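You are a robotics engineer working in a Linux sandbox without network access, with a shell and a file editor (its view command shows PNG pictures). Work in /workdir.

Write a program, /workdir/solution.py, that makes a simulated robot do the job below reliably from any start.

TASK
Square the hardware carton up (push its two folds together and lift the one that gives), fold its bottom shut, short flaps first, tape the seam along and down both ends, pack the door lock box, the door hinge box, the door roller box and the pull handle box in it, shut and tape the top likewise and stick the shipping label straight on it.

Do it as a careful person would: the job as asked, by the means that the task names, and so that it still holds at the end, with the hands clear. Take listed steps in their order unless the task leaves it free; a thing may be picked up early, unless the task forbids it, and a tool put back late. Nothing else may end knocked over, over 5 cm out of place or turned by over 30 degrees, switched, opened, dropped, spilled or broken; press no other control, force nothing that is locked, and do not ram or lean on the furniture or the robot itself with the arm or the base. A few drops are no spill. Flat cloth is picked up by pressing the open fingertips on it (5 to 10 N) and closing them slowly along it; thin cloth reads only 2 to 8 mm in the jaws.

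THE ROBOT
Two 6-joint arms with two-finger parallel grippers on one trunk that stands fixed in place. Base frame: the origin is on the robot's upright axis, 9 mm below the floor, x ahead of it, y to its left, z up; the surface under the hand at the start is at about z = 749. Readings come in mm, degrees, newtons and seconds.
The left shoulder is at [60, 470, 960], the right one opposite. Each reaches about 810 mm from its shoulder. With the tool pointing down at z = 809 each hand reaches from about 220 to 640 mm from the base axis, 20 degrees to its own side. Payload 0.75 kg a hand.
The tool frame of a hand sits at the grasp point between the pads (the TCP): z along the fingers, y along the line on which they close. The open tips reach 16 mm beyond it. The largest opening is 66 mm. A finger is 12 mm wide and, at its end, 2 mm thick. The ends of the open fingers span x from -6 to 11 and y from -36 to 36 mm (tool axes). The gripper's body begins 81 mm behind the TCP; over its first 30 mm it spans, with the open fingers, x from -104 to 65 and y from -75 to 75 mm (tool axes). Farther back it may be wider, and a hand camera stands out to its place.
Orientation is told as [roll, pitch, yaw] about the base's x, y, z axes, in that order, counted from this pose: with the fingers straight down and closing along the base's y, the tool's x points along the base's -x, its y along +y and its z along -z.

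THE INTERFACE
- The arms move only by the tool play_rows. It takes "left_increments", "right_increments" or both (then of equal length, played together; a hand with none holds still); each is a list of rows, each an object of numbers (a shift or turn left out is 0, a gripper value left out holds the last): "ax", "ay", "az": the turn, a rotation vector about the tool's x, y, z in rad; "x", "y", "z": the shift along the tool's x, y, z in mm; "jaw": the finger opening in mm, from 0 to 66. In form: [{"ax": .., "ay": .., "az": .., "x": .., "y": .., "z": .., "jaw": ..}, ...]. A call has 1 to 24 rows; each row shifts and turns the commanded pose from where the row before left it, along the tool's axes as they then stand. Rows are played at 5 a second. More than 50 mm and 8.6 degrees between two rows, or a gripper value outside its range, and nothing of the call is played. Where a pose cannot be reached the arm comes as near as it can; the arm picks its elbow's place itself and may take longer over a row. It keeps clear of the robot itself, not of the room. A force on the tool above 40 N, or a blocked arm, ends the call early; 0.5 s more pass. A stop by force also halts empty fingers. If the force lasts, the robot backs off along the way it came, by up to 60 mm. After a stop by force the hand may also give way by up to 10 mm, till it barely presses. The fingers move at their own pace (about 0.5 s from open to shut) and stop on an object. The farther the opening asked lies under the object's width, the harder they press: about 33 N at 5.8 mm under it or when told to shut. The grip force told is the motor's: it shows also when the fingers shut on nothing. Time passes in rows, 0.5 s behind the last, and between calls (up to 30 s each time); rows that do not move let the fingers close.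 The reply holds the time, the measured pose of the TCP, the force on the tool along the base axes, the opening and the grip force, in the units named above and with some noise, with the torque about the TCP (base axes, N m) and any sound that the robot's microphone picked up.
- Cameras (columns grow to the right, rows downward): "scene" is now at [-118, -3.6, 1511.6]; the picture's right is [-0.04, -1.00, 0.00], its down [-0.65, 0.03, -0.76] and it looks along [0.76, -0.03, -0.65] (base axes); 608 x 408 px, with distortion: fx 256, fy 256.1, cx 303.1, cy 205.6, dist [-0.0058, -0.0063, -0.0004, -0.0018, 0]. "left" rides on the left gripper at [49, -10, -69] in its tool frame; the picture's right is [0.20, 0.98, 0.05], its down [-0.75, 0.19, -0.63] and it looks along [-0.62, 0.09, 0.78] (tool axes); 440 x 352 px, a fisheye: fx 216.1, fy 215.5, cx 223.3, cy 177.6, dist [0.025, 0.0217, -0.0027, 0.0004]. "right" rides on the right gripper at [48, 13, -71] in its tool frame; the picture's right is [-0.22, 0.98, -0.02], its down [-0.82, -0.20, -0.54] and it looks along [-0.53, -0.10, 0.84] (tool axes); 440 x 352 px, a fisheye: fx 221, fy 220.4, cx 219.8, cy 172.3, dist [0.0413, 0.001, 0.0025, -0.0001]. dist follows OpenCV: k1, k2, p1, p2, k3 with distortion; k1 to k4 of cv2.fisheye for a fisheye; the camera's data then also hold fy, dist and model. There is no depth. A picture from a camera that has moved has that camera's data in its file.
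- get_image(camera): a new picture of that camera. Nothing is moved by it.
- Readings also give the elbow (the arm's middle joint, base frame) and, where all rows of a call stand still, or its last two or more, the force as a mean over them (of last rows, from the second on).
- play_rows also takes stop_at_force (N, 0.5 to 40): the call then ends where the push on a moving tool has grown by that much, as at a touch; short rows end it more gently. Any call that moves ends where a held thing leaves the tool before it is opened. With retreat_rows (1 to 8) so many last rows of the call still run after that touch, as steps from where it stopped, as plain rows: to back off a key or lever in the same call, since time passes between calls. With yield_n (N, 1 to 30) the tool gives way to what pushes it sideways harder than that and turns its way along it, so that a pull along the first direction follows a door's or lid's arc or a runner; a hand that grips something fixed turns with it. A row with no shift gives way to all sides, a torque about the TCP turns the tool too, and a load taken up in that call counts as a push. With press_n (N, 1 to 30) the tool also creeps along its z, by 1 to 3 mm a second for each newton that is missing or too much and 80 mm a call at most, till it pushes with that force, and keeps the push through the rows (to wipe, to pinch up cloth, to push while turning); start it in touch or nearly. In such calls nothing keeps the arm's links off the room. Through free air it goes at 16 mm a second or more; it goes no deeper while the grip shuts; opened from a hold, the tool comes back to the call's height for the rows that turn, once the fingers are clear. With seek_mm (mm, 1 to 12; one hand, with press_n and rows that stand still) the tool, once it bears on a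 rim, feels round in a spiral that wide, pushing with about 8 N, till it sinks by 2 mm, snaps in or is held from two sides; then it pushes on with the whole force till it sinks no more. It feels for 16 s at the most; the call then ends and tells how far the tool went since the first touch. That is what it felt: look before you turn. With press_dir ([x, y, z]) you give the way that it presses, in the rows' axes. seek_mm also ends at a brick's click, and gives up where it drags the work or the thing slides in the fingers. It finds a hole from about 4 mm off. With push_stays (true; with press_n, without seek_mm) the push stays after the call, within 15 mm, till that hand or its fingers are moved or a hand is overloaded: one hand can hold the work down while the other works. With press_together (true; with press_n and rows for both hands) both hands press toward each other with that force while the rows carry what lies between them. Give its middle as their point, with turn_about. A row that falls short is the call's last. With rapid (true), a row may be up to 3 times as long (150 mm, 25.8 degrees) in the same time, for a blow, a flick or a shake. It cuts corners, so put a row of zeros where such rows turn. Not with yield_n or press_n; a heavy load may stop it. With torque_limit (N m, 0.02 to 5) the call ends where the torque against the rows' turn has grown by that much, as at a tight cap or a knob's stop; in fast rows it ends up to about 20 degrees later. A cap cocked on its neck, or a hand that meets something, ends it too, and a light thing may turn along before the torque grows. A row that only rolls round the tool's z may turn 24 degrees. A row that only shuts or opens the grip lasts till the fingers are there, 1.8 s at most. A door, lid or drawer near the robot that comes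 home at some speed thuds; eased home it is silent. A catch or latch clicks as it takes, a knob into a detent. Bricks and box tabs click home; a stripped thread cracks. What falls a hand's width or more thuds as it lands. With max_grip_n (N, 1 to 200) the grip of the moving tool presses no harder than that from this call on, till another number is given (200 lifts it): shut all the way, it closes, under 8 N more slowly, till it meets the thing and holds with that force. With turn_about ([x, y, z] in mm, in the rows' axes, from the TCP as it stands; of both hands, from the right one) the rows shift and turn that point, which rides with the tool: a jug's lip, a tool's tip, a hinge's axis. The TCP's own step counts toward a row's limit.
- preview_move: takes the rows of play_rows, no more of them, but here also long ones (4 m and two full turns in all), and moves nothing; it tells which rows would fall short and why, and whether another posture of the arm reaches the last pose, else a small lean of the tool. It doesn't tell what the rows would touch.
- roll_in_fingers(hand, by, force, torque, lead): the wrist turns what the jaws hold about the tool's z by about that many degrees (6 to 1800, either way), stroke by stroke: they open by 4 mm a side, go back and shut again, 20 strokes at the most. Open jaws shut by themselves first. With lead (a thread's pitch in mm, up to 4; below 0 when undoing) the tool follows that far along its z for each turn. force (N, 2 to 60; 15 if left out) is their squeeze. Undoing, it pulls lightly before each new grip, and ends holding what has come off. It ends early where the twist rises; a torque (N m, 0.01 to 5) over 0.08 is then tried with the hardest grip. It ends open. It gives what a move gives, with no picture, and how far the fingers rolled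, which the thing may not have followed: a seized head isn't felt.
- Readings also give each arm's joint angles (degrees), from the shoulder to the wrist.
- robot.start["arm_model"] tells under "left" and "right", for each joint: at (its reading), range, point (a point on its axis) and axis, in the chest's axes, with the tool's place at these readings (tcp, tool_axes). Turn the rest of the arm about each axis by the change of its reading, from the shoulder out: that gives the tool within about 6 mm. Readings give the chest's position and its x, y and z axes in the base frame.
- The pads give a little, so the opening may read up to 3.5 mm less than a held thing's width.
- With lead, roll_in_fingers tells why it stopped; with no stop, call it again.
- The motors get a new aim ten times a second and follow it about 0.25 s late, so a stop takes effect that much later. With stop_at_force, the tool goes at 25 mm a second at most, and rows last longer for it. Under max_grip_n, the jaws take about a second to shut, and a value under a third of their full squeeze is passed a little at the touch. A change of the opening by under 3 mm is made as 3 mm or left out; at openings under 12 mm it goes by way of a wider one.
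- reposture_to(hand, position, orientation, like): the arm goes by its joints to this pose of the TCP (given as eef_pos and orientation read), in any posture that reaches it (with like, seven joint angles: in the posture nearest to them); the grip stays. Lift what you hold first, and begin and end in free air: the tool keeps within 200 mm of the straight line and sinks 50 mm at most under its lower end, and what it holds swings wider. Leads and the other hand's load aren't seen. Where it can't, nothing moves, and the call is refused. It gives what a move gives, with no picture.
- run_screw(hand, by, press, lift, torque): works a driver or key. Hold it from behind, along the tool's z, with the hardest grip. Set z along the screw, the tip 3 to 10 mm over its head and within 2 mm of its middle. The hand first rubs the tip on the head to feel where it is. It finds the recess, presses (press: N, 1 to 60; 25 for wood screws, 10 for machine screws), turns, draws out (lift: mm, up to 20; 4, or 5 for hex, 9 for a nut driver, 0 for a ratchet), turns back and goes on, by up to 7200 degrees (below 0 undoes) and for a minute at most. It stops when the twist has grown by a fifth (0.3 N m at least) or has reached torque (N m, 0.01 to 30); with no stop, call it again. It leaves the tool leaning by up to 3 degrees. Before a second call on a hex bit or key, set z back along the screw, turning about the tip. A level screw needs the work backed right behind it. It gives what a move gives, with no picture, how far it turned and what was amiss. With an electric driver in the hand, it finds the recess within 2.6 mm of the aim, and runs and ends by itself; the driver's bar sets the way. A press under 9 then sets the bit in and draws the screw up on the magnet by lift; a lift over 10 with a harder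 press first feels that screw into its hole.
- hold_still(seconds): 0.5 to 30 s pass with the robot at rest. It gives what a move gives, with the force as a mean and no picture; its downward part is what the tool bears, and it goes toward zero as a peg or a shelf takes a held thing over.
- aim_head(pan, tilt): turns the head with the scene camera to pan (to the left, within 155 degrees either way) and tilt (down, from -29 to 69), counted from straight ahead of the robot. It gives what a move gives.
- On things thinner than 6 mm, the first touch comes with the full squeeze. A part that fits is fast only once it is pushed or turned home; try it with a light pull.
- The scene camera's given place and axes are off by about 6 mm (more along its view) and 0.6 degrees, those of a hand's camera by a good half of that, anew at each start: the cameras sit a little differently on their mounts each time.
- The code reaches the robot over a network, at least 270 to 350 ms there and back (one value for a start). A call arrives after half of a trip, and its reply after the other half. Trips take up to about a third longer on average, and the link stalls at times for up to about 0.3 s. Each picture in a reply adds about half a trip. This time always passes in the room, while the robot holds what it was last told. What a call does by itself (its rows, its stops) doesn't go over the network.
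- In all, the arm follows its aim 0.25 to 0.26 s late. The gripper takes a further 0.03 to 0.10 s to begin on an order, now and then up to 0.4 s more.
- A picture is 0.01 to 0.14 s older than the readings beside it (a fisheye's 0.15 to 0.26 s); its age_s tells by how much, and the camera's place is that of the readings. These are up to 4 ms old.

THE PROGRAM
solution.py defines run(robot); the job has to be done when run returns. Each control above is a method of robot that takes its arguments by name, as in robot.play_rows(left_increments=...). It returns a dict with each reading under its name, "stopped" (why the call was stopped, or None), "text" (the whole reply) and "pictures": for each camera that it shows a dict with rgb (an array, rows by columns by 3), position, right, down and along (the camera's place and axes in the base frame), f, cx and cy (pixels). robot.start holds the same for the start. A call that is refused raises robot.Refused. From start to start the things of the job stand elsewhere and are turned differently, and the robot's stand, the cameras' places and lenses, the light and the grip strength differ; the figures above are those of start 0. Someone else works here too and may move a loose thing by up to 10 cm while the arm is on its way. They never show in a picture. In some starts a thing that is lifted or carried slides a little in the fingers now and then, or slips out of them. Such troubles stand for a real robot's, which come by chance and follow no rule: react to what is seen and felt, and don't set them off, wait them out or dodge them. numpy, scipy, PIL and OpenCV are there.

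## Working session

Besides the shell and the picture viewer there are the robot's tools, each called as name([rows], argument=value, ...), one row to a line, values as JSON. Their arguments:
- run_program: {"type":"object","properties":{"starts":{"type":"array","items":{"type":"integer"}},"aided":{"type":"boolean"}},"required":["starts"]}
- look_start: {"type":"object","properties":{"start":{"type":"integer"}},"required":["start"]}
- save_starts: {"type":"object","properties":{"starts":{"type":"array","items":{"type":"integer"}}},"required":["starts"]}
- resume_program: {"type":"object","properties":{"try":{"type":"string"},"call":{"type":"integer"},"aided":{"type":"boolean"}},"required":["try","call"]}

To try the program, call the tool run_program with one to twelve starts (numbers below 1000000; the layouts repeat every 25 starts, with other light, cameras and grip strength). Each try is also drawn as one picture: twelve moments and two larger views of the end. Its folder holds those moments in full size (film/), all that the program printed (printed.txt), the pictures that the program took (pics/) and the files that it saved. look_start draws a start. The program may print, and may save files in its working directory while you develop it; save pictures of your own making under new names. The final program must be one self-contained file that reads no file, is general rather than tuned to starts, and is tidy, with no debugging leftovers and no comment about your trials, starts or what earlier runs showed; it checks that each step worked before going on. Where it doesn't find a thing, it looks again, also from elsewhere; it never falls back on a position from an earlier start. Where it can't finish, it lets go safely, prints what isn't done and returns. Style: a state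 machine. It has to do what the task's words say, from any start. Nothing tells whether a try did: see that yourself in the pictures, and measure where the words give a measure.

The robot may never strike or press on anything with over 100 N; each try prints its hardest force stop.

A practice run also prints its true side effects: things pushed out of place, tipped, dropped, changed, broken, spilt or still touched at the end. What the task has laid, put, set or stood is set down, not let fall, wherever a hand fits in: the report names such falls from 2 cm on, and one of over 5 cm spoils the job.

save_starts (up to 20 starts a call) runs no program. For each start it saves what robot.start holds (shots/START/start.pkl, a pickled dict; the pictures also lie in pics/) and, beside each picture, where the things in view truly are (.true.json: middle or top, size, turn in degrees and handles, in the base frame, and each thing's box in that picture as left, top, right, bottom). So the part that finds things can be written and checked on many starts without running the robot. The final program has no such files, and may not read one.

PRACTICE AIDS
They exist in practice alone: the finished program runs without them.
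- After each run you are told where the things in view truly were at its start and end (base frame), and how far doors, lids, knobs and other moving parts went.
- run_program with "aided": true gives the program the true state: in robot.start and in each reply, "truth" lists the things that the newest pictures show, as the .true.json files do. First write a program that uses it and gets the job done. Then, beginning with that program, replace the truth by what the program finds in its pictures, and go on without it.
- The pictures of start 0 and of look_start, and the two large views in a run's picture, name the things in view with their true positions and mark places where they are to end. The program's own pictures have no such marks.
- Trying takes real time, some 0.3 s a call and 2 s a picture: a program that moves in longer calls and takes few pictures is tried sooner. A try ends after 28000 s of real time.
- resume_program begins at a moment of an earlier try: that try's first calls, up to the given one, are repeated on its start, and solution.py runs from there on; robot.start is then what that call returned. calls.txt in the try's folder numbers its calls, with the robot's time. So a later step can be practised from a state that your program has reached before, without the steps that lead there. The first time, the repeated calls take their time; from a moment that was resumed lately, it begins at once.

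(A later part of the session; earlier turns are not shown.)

View /workdir/v/a.png

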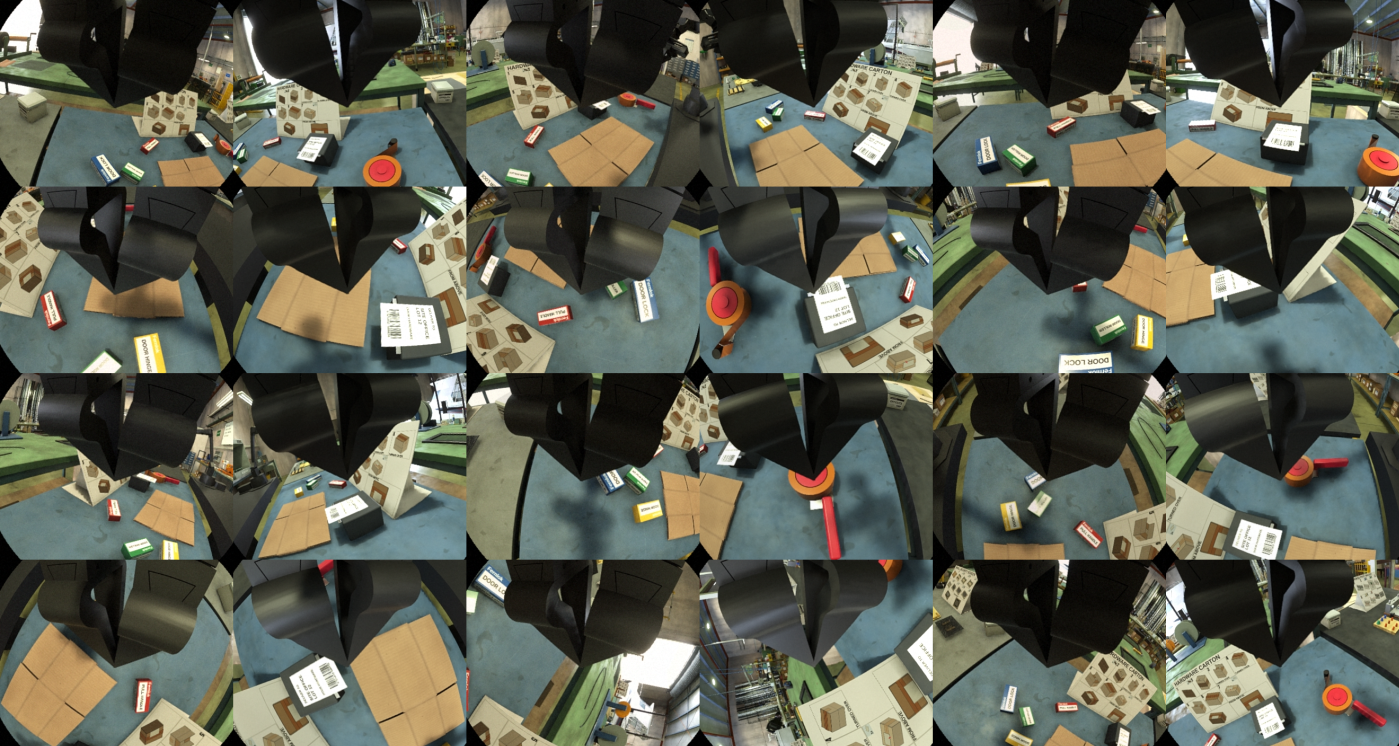

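```bash
cd /workdir && ls && cat mk && wc -l src/* && cat src/a_geometry.py src/b_arm.py
```

```text
__pycache__
dev
mk
pics
runs
shots
solution.py
src
start0
v
#!/usr/bin/env python3
"""mk [final] [until=a,b] [resume=RUN_startN:call] [extra=file] [away]"""
import sys,glob,pickle,py_compile
o=dict((a.split('=')+[1])[:2] for a in sys.argv[1:])
s=''.join(open(f).read() for f in sorted(glob.glob('/workdir/src/[a-y]_*.py')))
if 'final' not in o:
    r=None
    if 'resume' in o:
        d,n=o['resume'].split(':'); r=(int(n),pickle.load(open(f'/workdir/runs/{d}/states.pkl','rb'))[int(n)])
    s+=open('/workdir/src/z_harness.py').read()+f"UNTIL={o.get('until','').split(',')!r}\nAWAY={'away' in o}\nRESUME={r!r}\n"
    for f in o.get('extra','').split(','):
        if f: s+=open(f'/workdir/dev/{f}.py').read()
open('/workdir/solution.py','w').write(s); py_compile.compile('/workdir/solution.py',doraise=True)
  144 src/a_geometry.py
  137 src/b_arm.py
   98 src/c_camera.py
  156 src/e_body.py
   35 src/g_job.py
   95 src/z_harness.py
  665 total
"""Squares up a carton, tapes its bottom, packs four boxes, tapes the top and labels it.

The robot first calibrates its joints and cameras from its own pictures. Things are then found by fitting their
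outlines to the pictures, and a state machine (class Job) does the work step by step, checking each step.
Units are mm, degrees and newtons, in the base frame.
"""
import itertools
import math
from collections import namedtuple

import cv2
import numpy as np
from scipy.spatial.distance import cdist
from scipy.spatial.transform import Rotation

LEFT, RIGHT, SCENE = "left", "right", "scene"
HANDS = (LEFT, RIGHT)


# ---------------------------------------------------------------------------------------------------- geometry

def vec(*values):
    return np.array(values, float)


UP = vec(0, 0, 1)
TOOL_DOWN = np.diag([-1.0, 1.0, -1.0])


def cos(angle):
    return math.cos(math.radians(angle))


def sin(angle):
    return math.sin(math.radians(angle))


def atan2(y, x):
    return math.degrees(math.atan2(y, x))


def wrap(angle, period=360):
    return (angle + period / 2) % period - period / 2


def norm(v):
    return float(np.linalg.norm(v))


def unit(v):
    return np.asarray(v, float) / norm(v)


def level(heading):
    return vec(cos(heading), sin(heading), 0)


def heading_of(v):
    return atan2(v[1], v[0])


def about_x(angle):
    c, s = cos(angle), sin(angle)
    return np.array([[1, 0, 0], [0, c, -s], [0, s, c]])


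def about_y(angle):
    c, s = cos(angle), sin(angle)
    return np.array([[c, 0, s], [0, 1, 0], [-s, 0, c]])


def about_z(angle):
    c, s = cos(angle), sin(angle)
    return np.array([[c, -s, 0], [s, c, 0], [0, 0, 1]])


def from_rotvec(degrees):
    return cv2.Rodrigues(np.radians(degrees))[0]


def to_rotvec(R):
    return Rotation.from_matrix(R).as_rotvec(degrees=True)


def pointing(heading, pitch, roll=0):
    """Tool axes for fingers that point along `heading`, `pitch` below level. At roll 0 the camera is underneath."""
    return about_z(heading) @ about_y(pitch - 90) @ TOOL_DOWN @ about_z(roll)


class Aim(namedtuple("Aim", "p R jaw force speed rows", defaults=(None, None, None, 1))):
    """A pose for the tool, with the opening and the force that the hand is to exert there."""

    def shifted(self, shift, **changes):
        return self._replace(p=self.p + shift, **{"force": None, "speed": None, "rows": 1, **changes})

    def but(self, **changes):
        return self._replace(**changes)


def blend(a, b, t):
    return a[0] + (b[0] - a[0]) * t, a[1] @ from_rotvec(to_rotvec(a[1].T @ b[1]) * t)


class Spot(namedtuple("Spot", "p yaw")):
    """An upright frame: a point and a heading."""

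    @property
    def x(self):
        return level(self.yaw)

    @property
    def y(self):
        return level(self.yaw + 90)

    def at(self, x, y, z):
        return self.world(vec(x, y, z))

    def world(self, points):
        return self.p + np.asarray(points, float) @ about_z(self.yaw).T

    def local(self, points):
        return (points - self.p) @ about_z(self.yaw)

    def apart(self, other, radius=100):
        """How far a thing of this radius moves, at most, between the two spots."""
        return norm(self.p - other.p) + radius * abs(math.radians(wrap(self.yaw - other.yaw, 180)))


class Block(namedtuple("Block", "spot length width height")):
    """An obstacle that stands on its spot."""

    def distance(self, points):
        local = self.spot.local(points)
        beyond = np.c_[abs(local[:, :2]), local[:, 2]] - (self.length / 2, self.width / 2, self.height)
        return np.linalg.norm(np.maximum(beyond, 0), axis=1) + np.minimum(beyond.max(1), 0)

    def footprint(self, step=20):
        sides = (np.linspace(-size / 2, size / 2, int(size / step) + 2) for size in (self.length, self.width))
        return self.spot.world([(x, y, 0) for x, y in itertools.product(*sides)])


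def clearance(points, blocks):
    return min((block.distance(points).min() for block in blocks), default=math.inf)


# -------------------------------------------------------------------------------------------------------- arms

ELBOW = vec(59.55, 0, 300)
FOREARM, WRIST_TO_TCP, TIP = 300.0, 199.75, 16.0
JOINT_LOW = vec(-175, -104, 24, -175, -105, -175)
JOINT_HIGH = vec(175, 70, 170, 175, 126, 175)
STIFFNESS = np.radians([43, 265, 227, 78, 37, 10.4])    # N m per degree
SAG = vec(0, 0.1, 0.11, 0.45, 0.22, 0)                  # degrees per N m of the arm's own weight
LAG = vec(0.24, 0.58, 0.5, 0.18, 0.15, 0.32)            # degrees by which friction holds a joint back
OPEN = 66


def hand_points(pose, jaw=OPEN):
    """Points on the outside of the fingers, the gripper's rail, its cameras and the wrist."""
    fingers = [(x * wide, y * (jaw / 2 + thick), z) for x in (-1, 1) for y in (-1, 1)
               for wide, thick, z in ((6, 2, 16), (14, 15, -20), (24, 29, -55))]
    rail = itertools.product((-20, 20), (-75, -38, 0, 38, 75), (-81, -103))
    housing = itertools.product((-104, -65), (-22, 22), (-102, -140))
    rest = [(65, -22, -80), (65, 22, -80), (30, 0, -140), (30, 0, -200), (-30, 0, -200), (0, 35, -200), (0, -35, -200)]
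    return pose[0] + np.array([*fingers, *rail, *housing, *rest]) @ pose[1].T


def tip_at(point, R, jaw=0, force=None, **more):
    """The aim that puts the middle of the fingertips at a point."""
    return Aim(point - TIP * R[:, 2], R, jaw, force, **more)


def pad_at(point, R, facing, jaw, force=None, **more):
    """The aim that puts the tip of the pad which looks along `facing` at a point."""
    return tip_at(point + np.sign(R[:, 1] @ facing) * jaw / 2 * R[:, 1], R, jaw, force, **more)


class Arm:
    """One arm: its kinematics, the errors of its joint readings, and what it was last told."""

    def __init__(self, name):
        self.name = name
        self.side = 1 if name == LEFT else -1
        self.shoulder = vec(60, 470 * self.side, 960)
        self.signs = vec(-self.side, 1, 1, -self.side, 1, -self.side)
        self.offsets, self.shift = np.zeros(6), np.zeros(3)
        self.load = None                # weight of the held thing and its centre in the tool frame
        self.jaw = OPEN
        self.q = self.sent = self.wrench = self.trend = None

    def links(self, q):
        waist = about_z(q[0])
        upper = waist @ about_y(q[1])
        fore = upper @ about_y(q[2])
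        rolled = fore @ about_z(q[3])
        bent = rolled @ about_y(q[4])
        elbow = self.shoulder + upper @ ELBOW
        return waist, upper, fore, rolled, bent, bent @ about_z(q[5]), elbow, elbow + FOREARM * fore[:, 2]

    def forward(self, q):
        *_, tool, _, wrist = self.links(q)
        return wrist + WRIST_TO_TCP * tool[:, 2], tool

    def inverse(self, p, R):
        wrist = p - WRIST_TO_TCP * R[:, 2] - self.shoulder
        upper, crook = norm(ELBOW), atan2(ELBOW[0], ELBOW[2])
        cos_bend = (wrist @ wrist - upper ** 2 - FOREARM ** 2) / (2 * upper * FOREARM)
        if abs(cos_bend) > 0.998:
            return []
        bend = math.degrees(math.acos(cos_bend))
        lean = atan2(norm(wrist[:2]), wrist[2]) - atan2(FOREARM * sin(bend), upper + FOREARM * cos_bend)
        arm = vec(heading_of(wrist), lean - crook, bend + crook)
        M = (about_z(arm[0]) @ about_y(lean + bend)).T @ R
        roll, pitch, twist = heading_of(M[:, 2]), atan2(norm(M[:2, 2]), M[2, 2]), atan2(M[2, 1], -M[2, 0])
        return [wrap(vec(*arm, roll, pitch, twist)), wrap(vec(*arm, roll + 180, -pitch, twist + 180))]

    @staticmethod
    def nearest(postures, near):
        return min((near + wrap(q - near) for q in postures), key=lambda q: abs(q - near).sum(), default=None)

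    def set_offsets(self, offsets):
        """The readings are trimmed so that the joints' errors leave the tool in place at the arm's home pose."""
        home = self.shoulder + (340, 0, -60)
        self.offsets = offsets
        self.shift = home - self.forward(self.inverse(home, TOOL_DOWN)[0] + offsets)[0]

    def pose(self, q):
        """Where the tool truly is at these joint readings."""
        p, R = self.forward(q + self.offsets)
        return Aim(p + self.shift, R)

    def postures(self, pose):
        return [q - self.offsets for q in self.inverse(pose[0] - self.shift, pose[1])]

    def ease(self, aims, q):
        """The least distance, in degrees, from joint limits and from a straight wrist along a path begun at q."""
        least = math.inf
        for a, b in zip([aims[0], *aims], aims):
            count = 1 + int(max(norm(a.p - b.p) / 50, norm(a.R - b.R) / 0.3))
            for i in range(count):
                q = self.nearest(self.postures(b if i + 1 == count else blend(a, b, (i + 1) / count)), q)
                if q is None:
                    return -99.0
                least = min(least, (q - JOINT_LOW).min(), (JOINT_HIGH - q).min(), abs(q[4]) - 6)
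        return least

    def best_ease(self, aims):
        return max((self.ease(aims, q) for q in self.postures(aims[0])), default=-99.0)

    def statics(self, q):
        """The tool's Jacobian (per m and radian), and the torques of the arm's own weight."""
        waist, upper, fore, rolled, bent, tool, elbow, wrist = self.links(q)
        axes = np.array([UP, waist[:, 1], waist[:, 1], fore[:, 2], rolled[:, 1], tool[:, 2]])
        pivots = np.array([self.shoulder, self.shoulder, elbow, wrist, wrist, wrist])
        masses = ((0.799, self.shoulder + upper @ (20.7, 0, 226.5)), (0.793, elbow + fore @ (0, 0, 105.7)),
                  (0.322, elbow + rolled @ (0, 6.8, 251.3)), (0.415, wrist + bent @ (-10.6, 0, 46.7)),
                  (0.846, wrist + tool @ (-18.2, 0, 110)))
        torques = np.zeros(6)
        for joints, (mass, centre) in enumerate(masses, 2):
            lever = (centre - pivots[:joints]) / 1000
            torques[:joints] += 9.81 * mass * (axes[:joints, 1] * lever[:, 0] - axes[:joints, 0] * lever[:, 1])
        return np.r_[np.cross(axes, (wrist + WRIST_TO_TCP * tool[:, 2] - pivots) / 1000).T, axes.T], torques

    def row_to(self, q, wrench, jaw):
        """The next row. It aims beyond q by as much as the soft joints give to weight, friction and the wrench."""
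        self.trend = np.clip(self.trend + (q - self.q) * 4, -1, 1)
        self.q, self.wrench = q, wrench
        if self.load:
            weight, centre = self.load
            wrench = wrench + weight * np.r_[UP, np.cross(self.pose(q).R @ centre / 1000, UP)]
        jacobian, torques = self.statics(q + self.offsets)
        p, R = self.forward(q - SAG * torques + LAG * self.trend + jacobian.T @ wrench / STIFFNESS)
        sent_p, sent_R = self.sent
        shift, turn = sent_R.T @ (p - sent_p), to_rotvec(sent_R.T @ R)
        shift, turn = shift / max(1, norm(shift) / 49.5), turn / max(1, norm(turn) / 8.5)
        self.sent = sent_p + sent_R @ shift, sent_R @ from_rotvec(turn)
        row = dict(zip(("x", "y", "z", "ax", "ay", "az"), np.r_[shift, np.radians(turn)].tolist()))
        if jaw is not None:
            self.jaw = row["jaw"] = float(jaw)
        return row
```

```bash
cd /workdir && cat src/c_camera.py src/e_body.py src/g_job.py src/z_harness.py dev/off.py
```

```text
# ----------------------------------------------------------------------------------------------------- cameras

class View:
    """A picture, with the lens and the place of its camera."""

    def __init__(self, camera, picture, arm=None, q=None):
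        self.camera, self.arm, self.q = camera, arm, q
        self.rgb = np.ascontiguousarray(picture["rgb"], np.uint8)
        self.focal = vec(picture["f"], picture.get("fy", picture["f"]))
        self.centre = vec(picture["cx"], picture["cy"])
        self.lens = vec(*picture.get("dist", [0] * 5))
        self.fisheye = picture.get("model") == "fisheye"
        u, _, vt = np.linalg.svd(np.array([picture["right"], picture["down"], picture["along"]], float).T)
        self.p, self.R = self.mount = vec(*picture["position"]), u @ vt
        if arm:
            p, R = arm.forward(q)
            self.mount = R.T @ (self.p - p), R.T @ self.R

    def place(self, error):
        """Puts the camera where it truly is, given the error of its mount (a shift and a turn in its own axes)."""
        p, R = self.mount
        if self.arm:
            tool = self.arm.pose(self.q)
            p, R = tool.p + tool.R @ p, tool.R @ R
        self.p, self.R = p + R @ error[:3], R @ from_rotvec(error[3:])

    def project(self, points):
        seen = (points - self.p) @ self.R
        across, depth = seen[..., :2], seen[..., 2:]
        if self.fisheye:
            radius = np.linalg.norm(across, axis=-1, keepdims=True) + 1e-9
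            angle = np.minimum(np.arctan2(radius, depth), 1.7)
            flat = across / radius * angle * np.polyval([*self.lens[3::-1], 1], angle ** 2)
        else:
            k1, k2, p1, p2, k3 = self.lens
            flat = np.clip(across / np.maximum(depth, 1), -1.5, 1.5)
            r2 = (flat ** 2).sum(-1, keepdims=True)
            flat = flat * (np.polyval([k3, k2, k1, 1], r2) + 2 * (flat @ (p2, p1))[..., None]) + r2 * (p2, p1)
        return flat * self.focal + self.centre

    def rays(self, pixels):
        """Unit rays through these pixels, in the camera's own axes."""
        matrix = np.r_[np.c_[np.diag(self.focal), self.centre], [[0, 0, 1]]]
        undistort = cv2.fisheye.undistortPoints if self.fisheye else cv2.undistortPoints
        flat = undistort(np.asarray(pixels, float).reshape(-1, 1, 2), matrix, self.lens)[:, 0]
        rays = np.c_[flat, np.ones(len(flat))]
        return rays / np.linalg.norm(rays, axis=1, keepdims=True)


def match_features(views):
    """Points that two pictures have in common: the numbers of both views, and the ray in each."""
    sift = cv2.SIFT_create(1800, contrastThreshold=0.015)
    features = []
    for view in views:
        points, looks = sift.detectAndCompute(cv2.cvtColor(view.rgb, cv2.COLOR_RGB2GRAY), None)
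        pixels = np.array([point.pt for point in points]) - 0.25
        features.append((pixels, view.rays(pixels), np.sqrt(looks / looks.sum(1, keepdims=True))))
    matches = []
    for i, j in itertools.combinations(range(len(views)), 2):
        (pixels_i, rays_i, looks_i), (pixels_j, rays_j, looks_j) = features[i], features[j]
        unlike = 1 - looks_i @ looks_j.T
        partner = unlike.argmin(1)
        best, second = np.partition(unlike, 1, axis=1)[:, :2].T
        good = (unlike.argmin(0)[partner] == np.arange(len(partner))) & (best < 0.55 * second)
        if views[i].camera == views[j].camera:
            good &= np.linalg.norm(pixels_i - pixels_j[partner], axis=1) > 4
        if good.sum() >= 6:
            matches.append(np.c_[np.tile((i, j), (good.sum(), 1)), rays_i[good], rays_j[partner[good]]])
    matches = np.vstack(matches)
    return matches[:, 0].astype(int), matches[:, 1].astype(int), matches[:, 2:5], matches[:, 5:]


def calibrate(views, arms, mounts):
    """Sets the joint offsets and mount errors at which rays to the same point meet. Returns how many pairs do."""
    first, second, first_rays, second_rays = match_features(views)

    def misses(errors):
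        errors = errors.reshape(5, 6)
        for hand, offsets in zip(HANDS, errors):
            arms[hand].set_offsets(offsets)
        mounts.update(zip((*HANDS, SCENE), errors[2:]))
        for view in views:
            view.place(mounts[view.camera])
        p, R = np.array([view.p for view in views]), np.array([view.R for view in views])
        a, b = np.einsum("nij,nj->ni", R[first], first_rays), np.einsum("nij,nj->ni", R[second], second_rays)
        plane_a, plane_b = np.cross(p[first] - p[second], a), np.cross(p[first] - p[second], b)
        return 220 * (plane_a * b).sum(1) / np.sqrt((plane_a ** 2 + plane_b ** 2).sum(1) + 1)

    usual = vec(*[1, 0.5, 0.5, 3, 3, 3] * 2, *[3.5, 3.5, 4, 0.35, 0.35, 0.35] * 2, 6, 6, 10, 0.6, 0.6, 0.6)
    errors = np.zeros(len(usual))
    for pixels in (20, 14, 10, 7, 5, 3, 2, 1.4, 1, 0.7, 0.5, 0.5, 0.5, 0.5):
        miss = misses(errors)
        slopes = np.array([(misses(errors + 0.01 * step) - miss) / 0.01 for step in np.eye(len(usual))])
        weighted = slopes / (pixels + miss ** 2 / pixels) ** 2
        errors = errors - np.linalg.solve(weighted @ slopes.T + np.diag(usual ** -2), weighted @ miss + errors / usual ** 2)
    return int((abs(misses(errors)) < 0.7).sum())


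# ------------------------------------------------------------------------------------------------------ motion

class Setback(Exception):
    """A step did not go as planned."""


class Body:
    """The robot's arms and cameras, in true coordinates."""

    def __init__(self, robot):
        self.robot = robot
        self.readings = dict(robot.start)
        self.heard = ""
        self.arms = {hand: Arm(hand) for hand in HANDS}
        self.mounts = {camera: np.zeros(6) for camera in (*HANDS, SCENE)}
        for hand in HANDS:
            self.restart(hand)

    def call(self, control, **arguments):
        try:
            reply = getattr(self.robot, control)(**arguments)
        except self.robot.Refused as refusal:
            raise Setback(f"{control} was refused: {refusal}") from refusal
        self.readings.update(reply)
        self.heard += " ".join(line for line in reply["text"].splitlines() if "heard" in line)
        return reply

    def joints(self, hand):
        arm = self.arms[hand]
        coarse = np.delete(self.readings[f"{hand}_joint angles"], 2) * arm.signs
        R = Rotation.from_euler("xyz", self.readings[f"{hand}_orientation"], degrees=True).as_matrix() @ TOOL_DOWN
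        fine = arm.nearest(arm.inverse(vec(*self.readings[f"{hand}_eef_pos"]), R), coarse)
        return coarse if fine is None else fine

    def restart(self, hand):
        """After a stop the robot commands the pose that it measures."""
        arm = self.arms[hand]
        arm.q = self.joints(hand)
        arm.sent, arm.wrench, arm.trend = arm.forward(arm.q), np.zeros(6), np.zeros(6)

    def anchor(self, hand):
        """Rows are relative. In free air, this makes the robot's command equal to the one reckoned here."""
        arm = self.arms[hand]
        orientation = Rotation.from_matrix(arm.sent[1] @ TOOL_DOWN).as_euler("xyz", degrees=True)
        self.call("reposture_to", hand=hand, position=arm.sent[0].tolist(), orientation=orientation.tolist(),
                  like=np.insert(arm.q * arm.signs, 2, 0).tolist())

    def pose(self, hand):
        return self.arms[hand].pose(self.joints(hand))

    def aim(self, hand):
        return self.arms[hand].pose(self.arms[hand].q)

    def tip(self, hand):
        pose = self.pose(hand)
        return pose.p + TIP * pose.R[:, 2]

    def gap(self, hand):
        return self.readings[f"{hand}_finger_gap"]

    def wait(self, seconds):
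        self.call("hold_still", seconds=seconds)

    def look(self, *cameras):
        views = []
        for camera in cameras:
            picture = self.call("get_image", camera=camera)["pictures"][camera]
            rides_on = (self.arms[camera], self.joints(camera)) if camera in HANDS else ()
            views.append(View(camera, picture, *rides_on))
            views[-1].place(self.mounts[camera])
        return views

    def play(self, tracks, **options):
        """Plays one list of (joints, wrench, opening) a hand, a row each."""
        count = max(map(len, tracks.values()))
        tracks = {hand: track + track[-1:] * (count - len(track)) for hand, track in tracks.items()}
        for first in range(0, count, 24):
            rows = {f"{hand}_increments": [self.arms[hand].row_to(*step) for step in track[first:first + 24]]
                    for hand, track in tracks.items()}
            stopped = self.call("play_rows", **rows, **options)["stopped"]
            if stopped:
                for hand in tracks:
                    self.restart(hand)
                raise Setback(stopped)

    def move(self, paths, speed=120, **options):
        """Takes each hand through its aims along straight lines, in step with the other. None waits a step."""
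        tracks = {hand: [(self.arms[hand].q, self.arms[hand].wrench, None)] for hand in paths}
        for aims in itertools.zip_longest(*paths.values()):
            legs = {hand: (self.arms[hand].pose(tracks[hand][-1][0]), aim) for hand, aim in zip(paths, aims) if aim}
            count = math.ceil(max(max(b.rows, 5 * norm(b.p - a.p) / (b.speed or speed), norm(to_rotvec(a.R.T @ b.R)) / 7.2)
                                  for a, b in legs.values()) - 0.01)
            for hand, track in tracks.items():
                if hand not in legs:
                    track += track[-1:] * count
                    continue
                arm, (a, b), wrench = self.arms[hand], legs[hand], track[-1][1]
                goal = np.zeros(6) if b.force is None else np.r_[b.force, 0, 0, 0][:6]
                for t in np.arange(1, count + 1) / count:
                    q = arm.nearest(arm.postures(blend(a, b, t)), track[-1][0])
                    if q is None:
                        raise Setback(f"the {hand} hand cannot reach {np.round(b.p)}")
                    track.append((q, wrench + (goal - wrench) * t, b.jaw))
        self.play({hand: track[1:] for hand, track in tracks.items()}, **options)

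    def between(self, hand, postures):
        """Postures a row apart that lead, joint by joint, from the present one through these."""
        arm, way = self.arms[hand], []
        for a, b in zip([arm.q, *postures], postures):
            poses = [arm.forward(q) for q in np.linspace(a, b, 7)]
            pace = max(max(norm(u[0] - v[0]) / 40, norm(to_rotvec(u[1].T @ v[1])) / 7.6) for u, v in zip(poses, poses[1:]))
            way += list(np.linspace(a, b, math.ceil(max(6 * pace, abs(b - a).max() / 12, 0.5)) + 1)[1:])
        return way

    def swing(self, ways, jaws=None):
        self.play({hand: [(q, np.zeros(6), (jaws or {}).get(hand)) for q in way] for hand, way in ways.items()})

    def route(self, hand, aims, blocks, carried):
        """A clear way to the first aim, ending in the posture that suits the aims after it."""
        arm, other = self.arms[hand], self.arms[HANDS[hand == LEFT]]
        goal = max(arm.postures(aims[0]), default=None, key=lambda q: min(arm.ease(aims, q), 9) - abs(q - arm.q).max() / 90)
        if goal is None or arm.ease(aims, goal) < -12:
            raise Setback(f"the {hand} hand cannot work at {np.round(aims[0].p)}")
        other_hand = hand_points(other.pose(other.q), other.jaw)

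        def room(q):
            pose = arm.pose(q)
            points = np.vstack([hand_points(pose, max(arm.jaw, aims[0].jaw or 0)), *(pose.p + pose.R @ c for c in carried)])
            return min(clearance(points, blocks), cdist(points, other_hand).min() - 20)

        def raised(q, lift, back):
            pose = arm.pose(q)
            return arm.nearest(arm.postures(pose.shifted(lift * UP - back * level(q[0]))), q)

        needed = min(20, room(arm.q) - 3, room(goal) - 3)
        best_room, best_way = -math.inf, None
        for lift, back in ((0, 0), (50, 10), (100, 30), (60, 100), (170, 60), (150, 150), (250, 120)):
            stops = [raised(q, lift + max(0, arm.pose(r).p[2] - arm.pose(q).p[2]) / 2, back) if lift else None
                     for q, r in ((arm.q, goal), (goal, arm.q))]
            way = self.between(hand, [np.clip(q, JOINT_LOW, JOINT_HIGH) for q in stops if q is not None] + [goal])
            least = min(map(room, way))
            if least > best_room:
                best_room, best_way = least, way
            if least >= needed:
                break
        if best_room < min(0, needed - 10):
            raise Setback(f"the {hand} hand has no clear way to {np.round(aims[0].p)}")
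        return best_way

    def travel(self, paths, blocks, carried=()):
        """Takes each hand through free air to the beginning of its path. `carried` are points in the tool frame."""
        paths = {hand: [aim for aim in aims if aim] for hand, aims in paths.items()}
        self.swing({hand: self.route(hand, aims, blocks, carried) for hand, aims in paths.items()},
                   {hand: aims[0].jaw for hand, aims in paths.items()})


CALIBRATION_POSTURES = (
    (0, -30, 120, -16, 60, 29), (-50, -14, 110, 3, 54, 14), (-58, 0, 120, 49, 48, -62), (-39, 19, 89, 2, 67, 71),
    (-25, 17, 85, 2, 58, 154), (-15, 27, 73, 0, 70, 65), (7, 18, 86, -41, 78, 97), (0, 0, 110, -4, 75, 22),
    (-29, 14, 74, 0, 87, -89), (-32, 4, 112, -20, 32, -118), (-35, 12, 110, -75, -35, -35), (-26, -7, 83, 0, 84, -36))
REST_POSTURE = (12, -25, 105, 0, 85, 12)


class Job:
    def __init__(self, robot):
        self.body = Body(robot)
        self.state = "calibrate"

    def run(self):
        while self.state:
            self.step()

    def step(self):
        self.state = getattr(self, self.state)()

    def take_posture(self, posture):
        body = self.body
        body.swing({hand: body.between(hand, [vec(*posture) * vec(arm.side, 1, 1, arm.side, 1, arm.side)])
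                    for hand, arm in body.arms.items()}, dict.fromkeys(HANDS, 0))

    def calibrate(self):
        body, views = self.body, []
        body.call("aim_head", pan=0, tilt=45)
        for hand in HANDS:
            body.anchor(hand)
        for posture in (*CALIBRATION_POSTURES, REST_POSTURE):
            self.take_posture(posture)
            views += body.look(*HANDS)
        views += body.look(SCENE)
        print(calibrate(views, body.arms, body.mounts))


# ===================================================================== practice harness (not in the final program)
import pickle, time, traceback, builtins
np.set_printoptions(precision=1, suppress=True, linewidth=200)
LOG = open('log.txt', 'w'); DEV = dict(n=0, truth={}, seen=[], shots=[], states={})
def log(*a): builtins.print('\n', *a, file=LOG, flush=True, end='')
def add(*a): builtins.print(' ', *a, file=LOG, flush=True, end='')
def print(*a): log('>>', *a)
def I(v): return ','.join(str(int(round(x))) for x in np.ravel(v))
def note(reply):
    if 'truth' in reply:
        DEV['seen'] = []
        for t in reply['truth']:
            k = t['name'].replace('hardware carton ', ''); DEV['truth'][k] = t; DEV['seen'].append(k)
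def true_carton():
    T = {k: DEV['truth'][k] for k in DEV['seen']}; a = DEV.get('wall', 90)
    for k in ('left wall', 'right wall'): a = T[k]['now'] if k in T else a
    if 'back wall' in T: a = 180 - T['back wall']['now']
    DEV['wall'] = a; s = vec(cos(a), 0, sin(a)) * 76.8; o = -s; A = []; B = []
    mid = {'front': o, 'back': s, 'left': vec(-106.8, 0, 0), 'right': vec(106.8, 0, 0)}
    for k, t in T.items():
        w = k.split()
        if k == 'hardware carton': A += [o]; B += [t['centre']]
        elif w[-1] == 'wall': A += [mid[w[0]]]; B += [t['centre']]
        elif w[-1] == 'flap': A += [mid[w[0]] + vec(0, (1 if w[1] == 'top' else -1) * (47 if w[0] in ('left', 'right') else 50.5), 0)]; B += [t['pivot']]
    if len(A) < 3: return None
    A = np.array(A); B = np.array(B, float)
    if np.linalg.svd(A - A.mean(0))[1][1] < 20: return None
    R = Rotation.align_vectors(B - B.mean(0), A - A.mean(0))[0].as_matrix()
    return B.mean(0) - R @ A.mean(0), R, a
def clog():
    t = true_carton()
    if t is None: return
    c, R, a = t; o = f"C {I(c)} y{atan2(R[1, 0], R[0, 0]):.0f} w{a:.0f}" + ("" if abs(R[2]).max() > .9995 else f" up{I(R[2] * 57)}")
    for k, t in sorted(DEV['truth'].items(), key=lambda kv: kv[0].split()[::-1]):
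        if k.endswith('flap') and k in DEV['seen'] and abs(t['now']) > 1.5: o += f" {''.join(w[0] for w in k.split()[:2])}={t['now'] + .01:.0f}"
    if o != DEV.get('last'): add(o)
    DEV['last'] = o
_call, _look, _step = Body.call, Body.look, Job.step
def call(self, control, **kw):
    DEV['n'] += 1; old = dict(DEV['truth']); reply = _call(self, control, **kw); note(reply)
    if control == 'play_rows':
        o = f"#{DEV['n']}"
        for h in HANDS:
            if h + '_increments' in kw:
                e = self.pose(h).p - self.aim(h).p; dq = abs(self.joints(h) - self.arms[h].q).max(); f = vec(*reply[h + '_ft_force'])
                o += f" |{h[0]} {I(self.tip(h))}" + (f" e{I(e)}" if norm(e) > 3 else '') + (f" dq{dq:.0f}" if dq > 8 else '') + (f" f{I(f)}" if norm(f) > 12 else '') + (f" g{self.gap(h):.1f}" if abs(self.gap(h) - self.arms[h].jaw) > 1.5 else '')
        log(o)
    if reply.get('stopped'): add('STOP', reply['stopped'][:110])
    for l in reply['text'].split('\n'):
        if l and control != 'get_image' and not any(k in l[:25] for k in ('eef_pos', 'orientation', 'ft_', 'mean force', 'finger_gap', 'grip_force', 'joint angles', 'elbow', 'joints allow', 'chest ', 'head pan', 'time_s', 'stops so far', 'stopped in')): add('<<' + l[:150] + '>>')
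    if control != 'get_image' or kw['camera'] == SCENE: clog()
    for k in DEV['seen']:
        t = DEV['truth'][k]
        if (k.endswith('box') or k in ('label feeder', 'red tape gun', 'shipping label')) and k in old and norm(vec(*t['centre']) - old[k]['centre']) > 3: add(f"[{k.split()[-2]} {I(t['centre'])} y{t['yaw']:.0f} t{t['tilt']:.0f}]")
    return reply
def look(self, *cams):
    views = _look(self, *cams); add('(' + ''.join(c[0] for c in cams) + f"{len(DEV['shots'])})")
    for v in views: DEV['shots'].append((v, dict(n=DEV['n'], state=DEV.get('state'), truth=dict(DEV['truth']), seen=list(DEV['seen']), carton=true_carton(), hands={h: (self.joints(h), self.gap(h)) for h in HANDS})))
    return views
def plain(o):
    if isinstance(o, tuple) and hasattr(o, '_fields'): return ('@nt', type(o).__name__, [plain(v) for v in o])
    if isinstance(o, (list, tuple, set)): return type(o)(plain(v) for v in o)
    if isinstance(o, dict): return {k: plain(v) for k, v in o.items() if k not in ('robot', 'readings')}
    if type(o).__name__ in globals() and hasattr(o, '__dict__') and not isinstance(o, Rotation): return ('@ob', type(o).__name__, plain(o.__dict__))
    return o
def unplain(o):
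    if isinstance(o, tuple) and o and isinstance(o[0], str) and o[0] == '@nt': return globals()[o[1]](*unplain(o[2]))
    if isinstance(o, tuple) and o and isinstance(o[0], str) and o[0] == '@ob': x = object.__new__(globals()[o[1]]); x.__dict__.update(unplain(o[2])); return x
    if isinstance(o, (list, tuple, set)): return type(o)(unplain(v) for v in o)
    if isinstance(o, dict): return {k: unplain(v) for k, v in o.items()}
    return o
class Enough(BaseException): pass
def step(self):
    DEV['state'] = self.state; DEV['states'][DEV['n']] = pickle.dumps((plain(self.__dict__), DEV['truth']))
    log(f"== {self.state} @{DEV['n']} t={self.body.readings['time_s']:.0f}")
    DEV['count'] = DEV.get('count', 0) + 1
    if self.state in UNTIL and DEV['count'] > 1: raise Enough
    _step(self)
Body.call, Body.look, Job.step = call, look, step
def run(robot):
    note(robot.start); job = DEV['job'] = Job(robot)
    if RESUME:
        DEV['n'] = RESUME[0]; d, tr = pickle.loads(RESUME[1]); job.__dict__.update(unplain(d)); DEV['truth'] = {**tr, **DEV['truth']}
        job.body.robot, job.body.readings = robot, dict(robot.start)
    try: (extra if 'extra' in globals() else Job.run)(job)
    except Enough: pass
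    except Exception: log(traceback.format_exc()[-900:])
    finally:
        log(f"== end t={job.body.readings['time_s']:.0f} cpu={time.process_time():.0f}")
        for v, d in DEV['shots']: v.place(job.body.mounts[v.camera])
        pickle.dump([({k: plain(x) for k, x in v.__dict__.items() if k in ('camera', 'arm', 'q', 'rgb', 'focal', 'centre', 'lens', 'fisheye', 'p', 'R', 'mount')}, d) for v, d in DEV['shots']], open('shots.pkl', 'wb'))
        DEV['states'][-1] = pickle.dumps((plain(job.__dict__), DEV['truth'])); pickle.dump(DEV['states'], open('states.pkl', 'wb'))
        if AWAY: robot.aim_head(pan=150, tilt=-20)
"""offline helpers"""
import glob,pickle,os,sys,time
for f in sorted(glob.glob('/workdir/src/[a-y]_*.py')): exec(compile(open(f).read(),f,'exec'))
np.set_printoptions(precision=1,suppress=True,linewidth=200)
_h=open('/workdir/src/z_harness.py').read(); exec(_h[_h.index('def unplain'):_h.index('class Enough')])
def I(v): return ','.join(str(int(round(x))) for x in np.ravel(v))
def shots(d):
    o=[]
    for v,m in pickle.load(open(f'/workdir/runs/{d}/shots.pkl','rb')):
        x=object.__new__(View); x.__dict__.update(unplain(v)); x.meta=m; o.append(x)
    return o
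def state(d,n=-1):
    s,t=pickle.loads(pickle.load(open(f'/workdir/runs/{d}/states.pkl','rb'))[n]); j=object.__new__(Job); j.__dict__.update(unplain(s)); return j,t
def runs(*pats): return [os.path.basename(d) for p in pats for d in sorted(glob.glob(f'/workdir/runs/{p}*'))]
def sheet(ims,cols,out='a',sc=1):
    H=max(i.shape[0] for i in ims);W=max(i.shape[1] for i in ims); M=np.zeros((-(-len(ims)//cols)*H,cols*W,3),np.uint8)
    for k,i in enumerate(ims): M[k//cols*H:,k%cols*W:][:i.shape[0],:i.shape[1]]=i if i.ndim==3 else i[...,None]
    cv2.imwrite(f'/workdir/v/{out}.png',cv2.resize(M,None,fx=sc,fy=sc,interpolation=cv2.INTER_AREA if sc<1 else cv2.INTER_CUBIC)[:,:,::-1])
```

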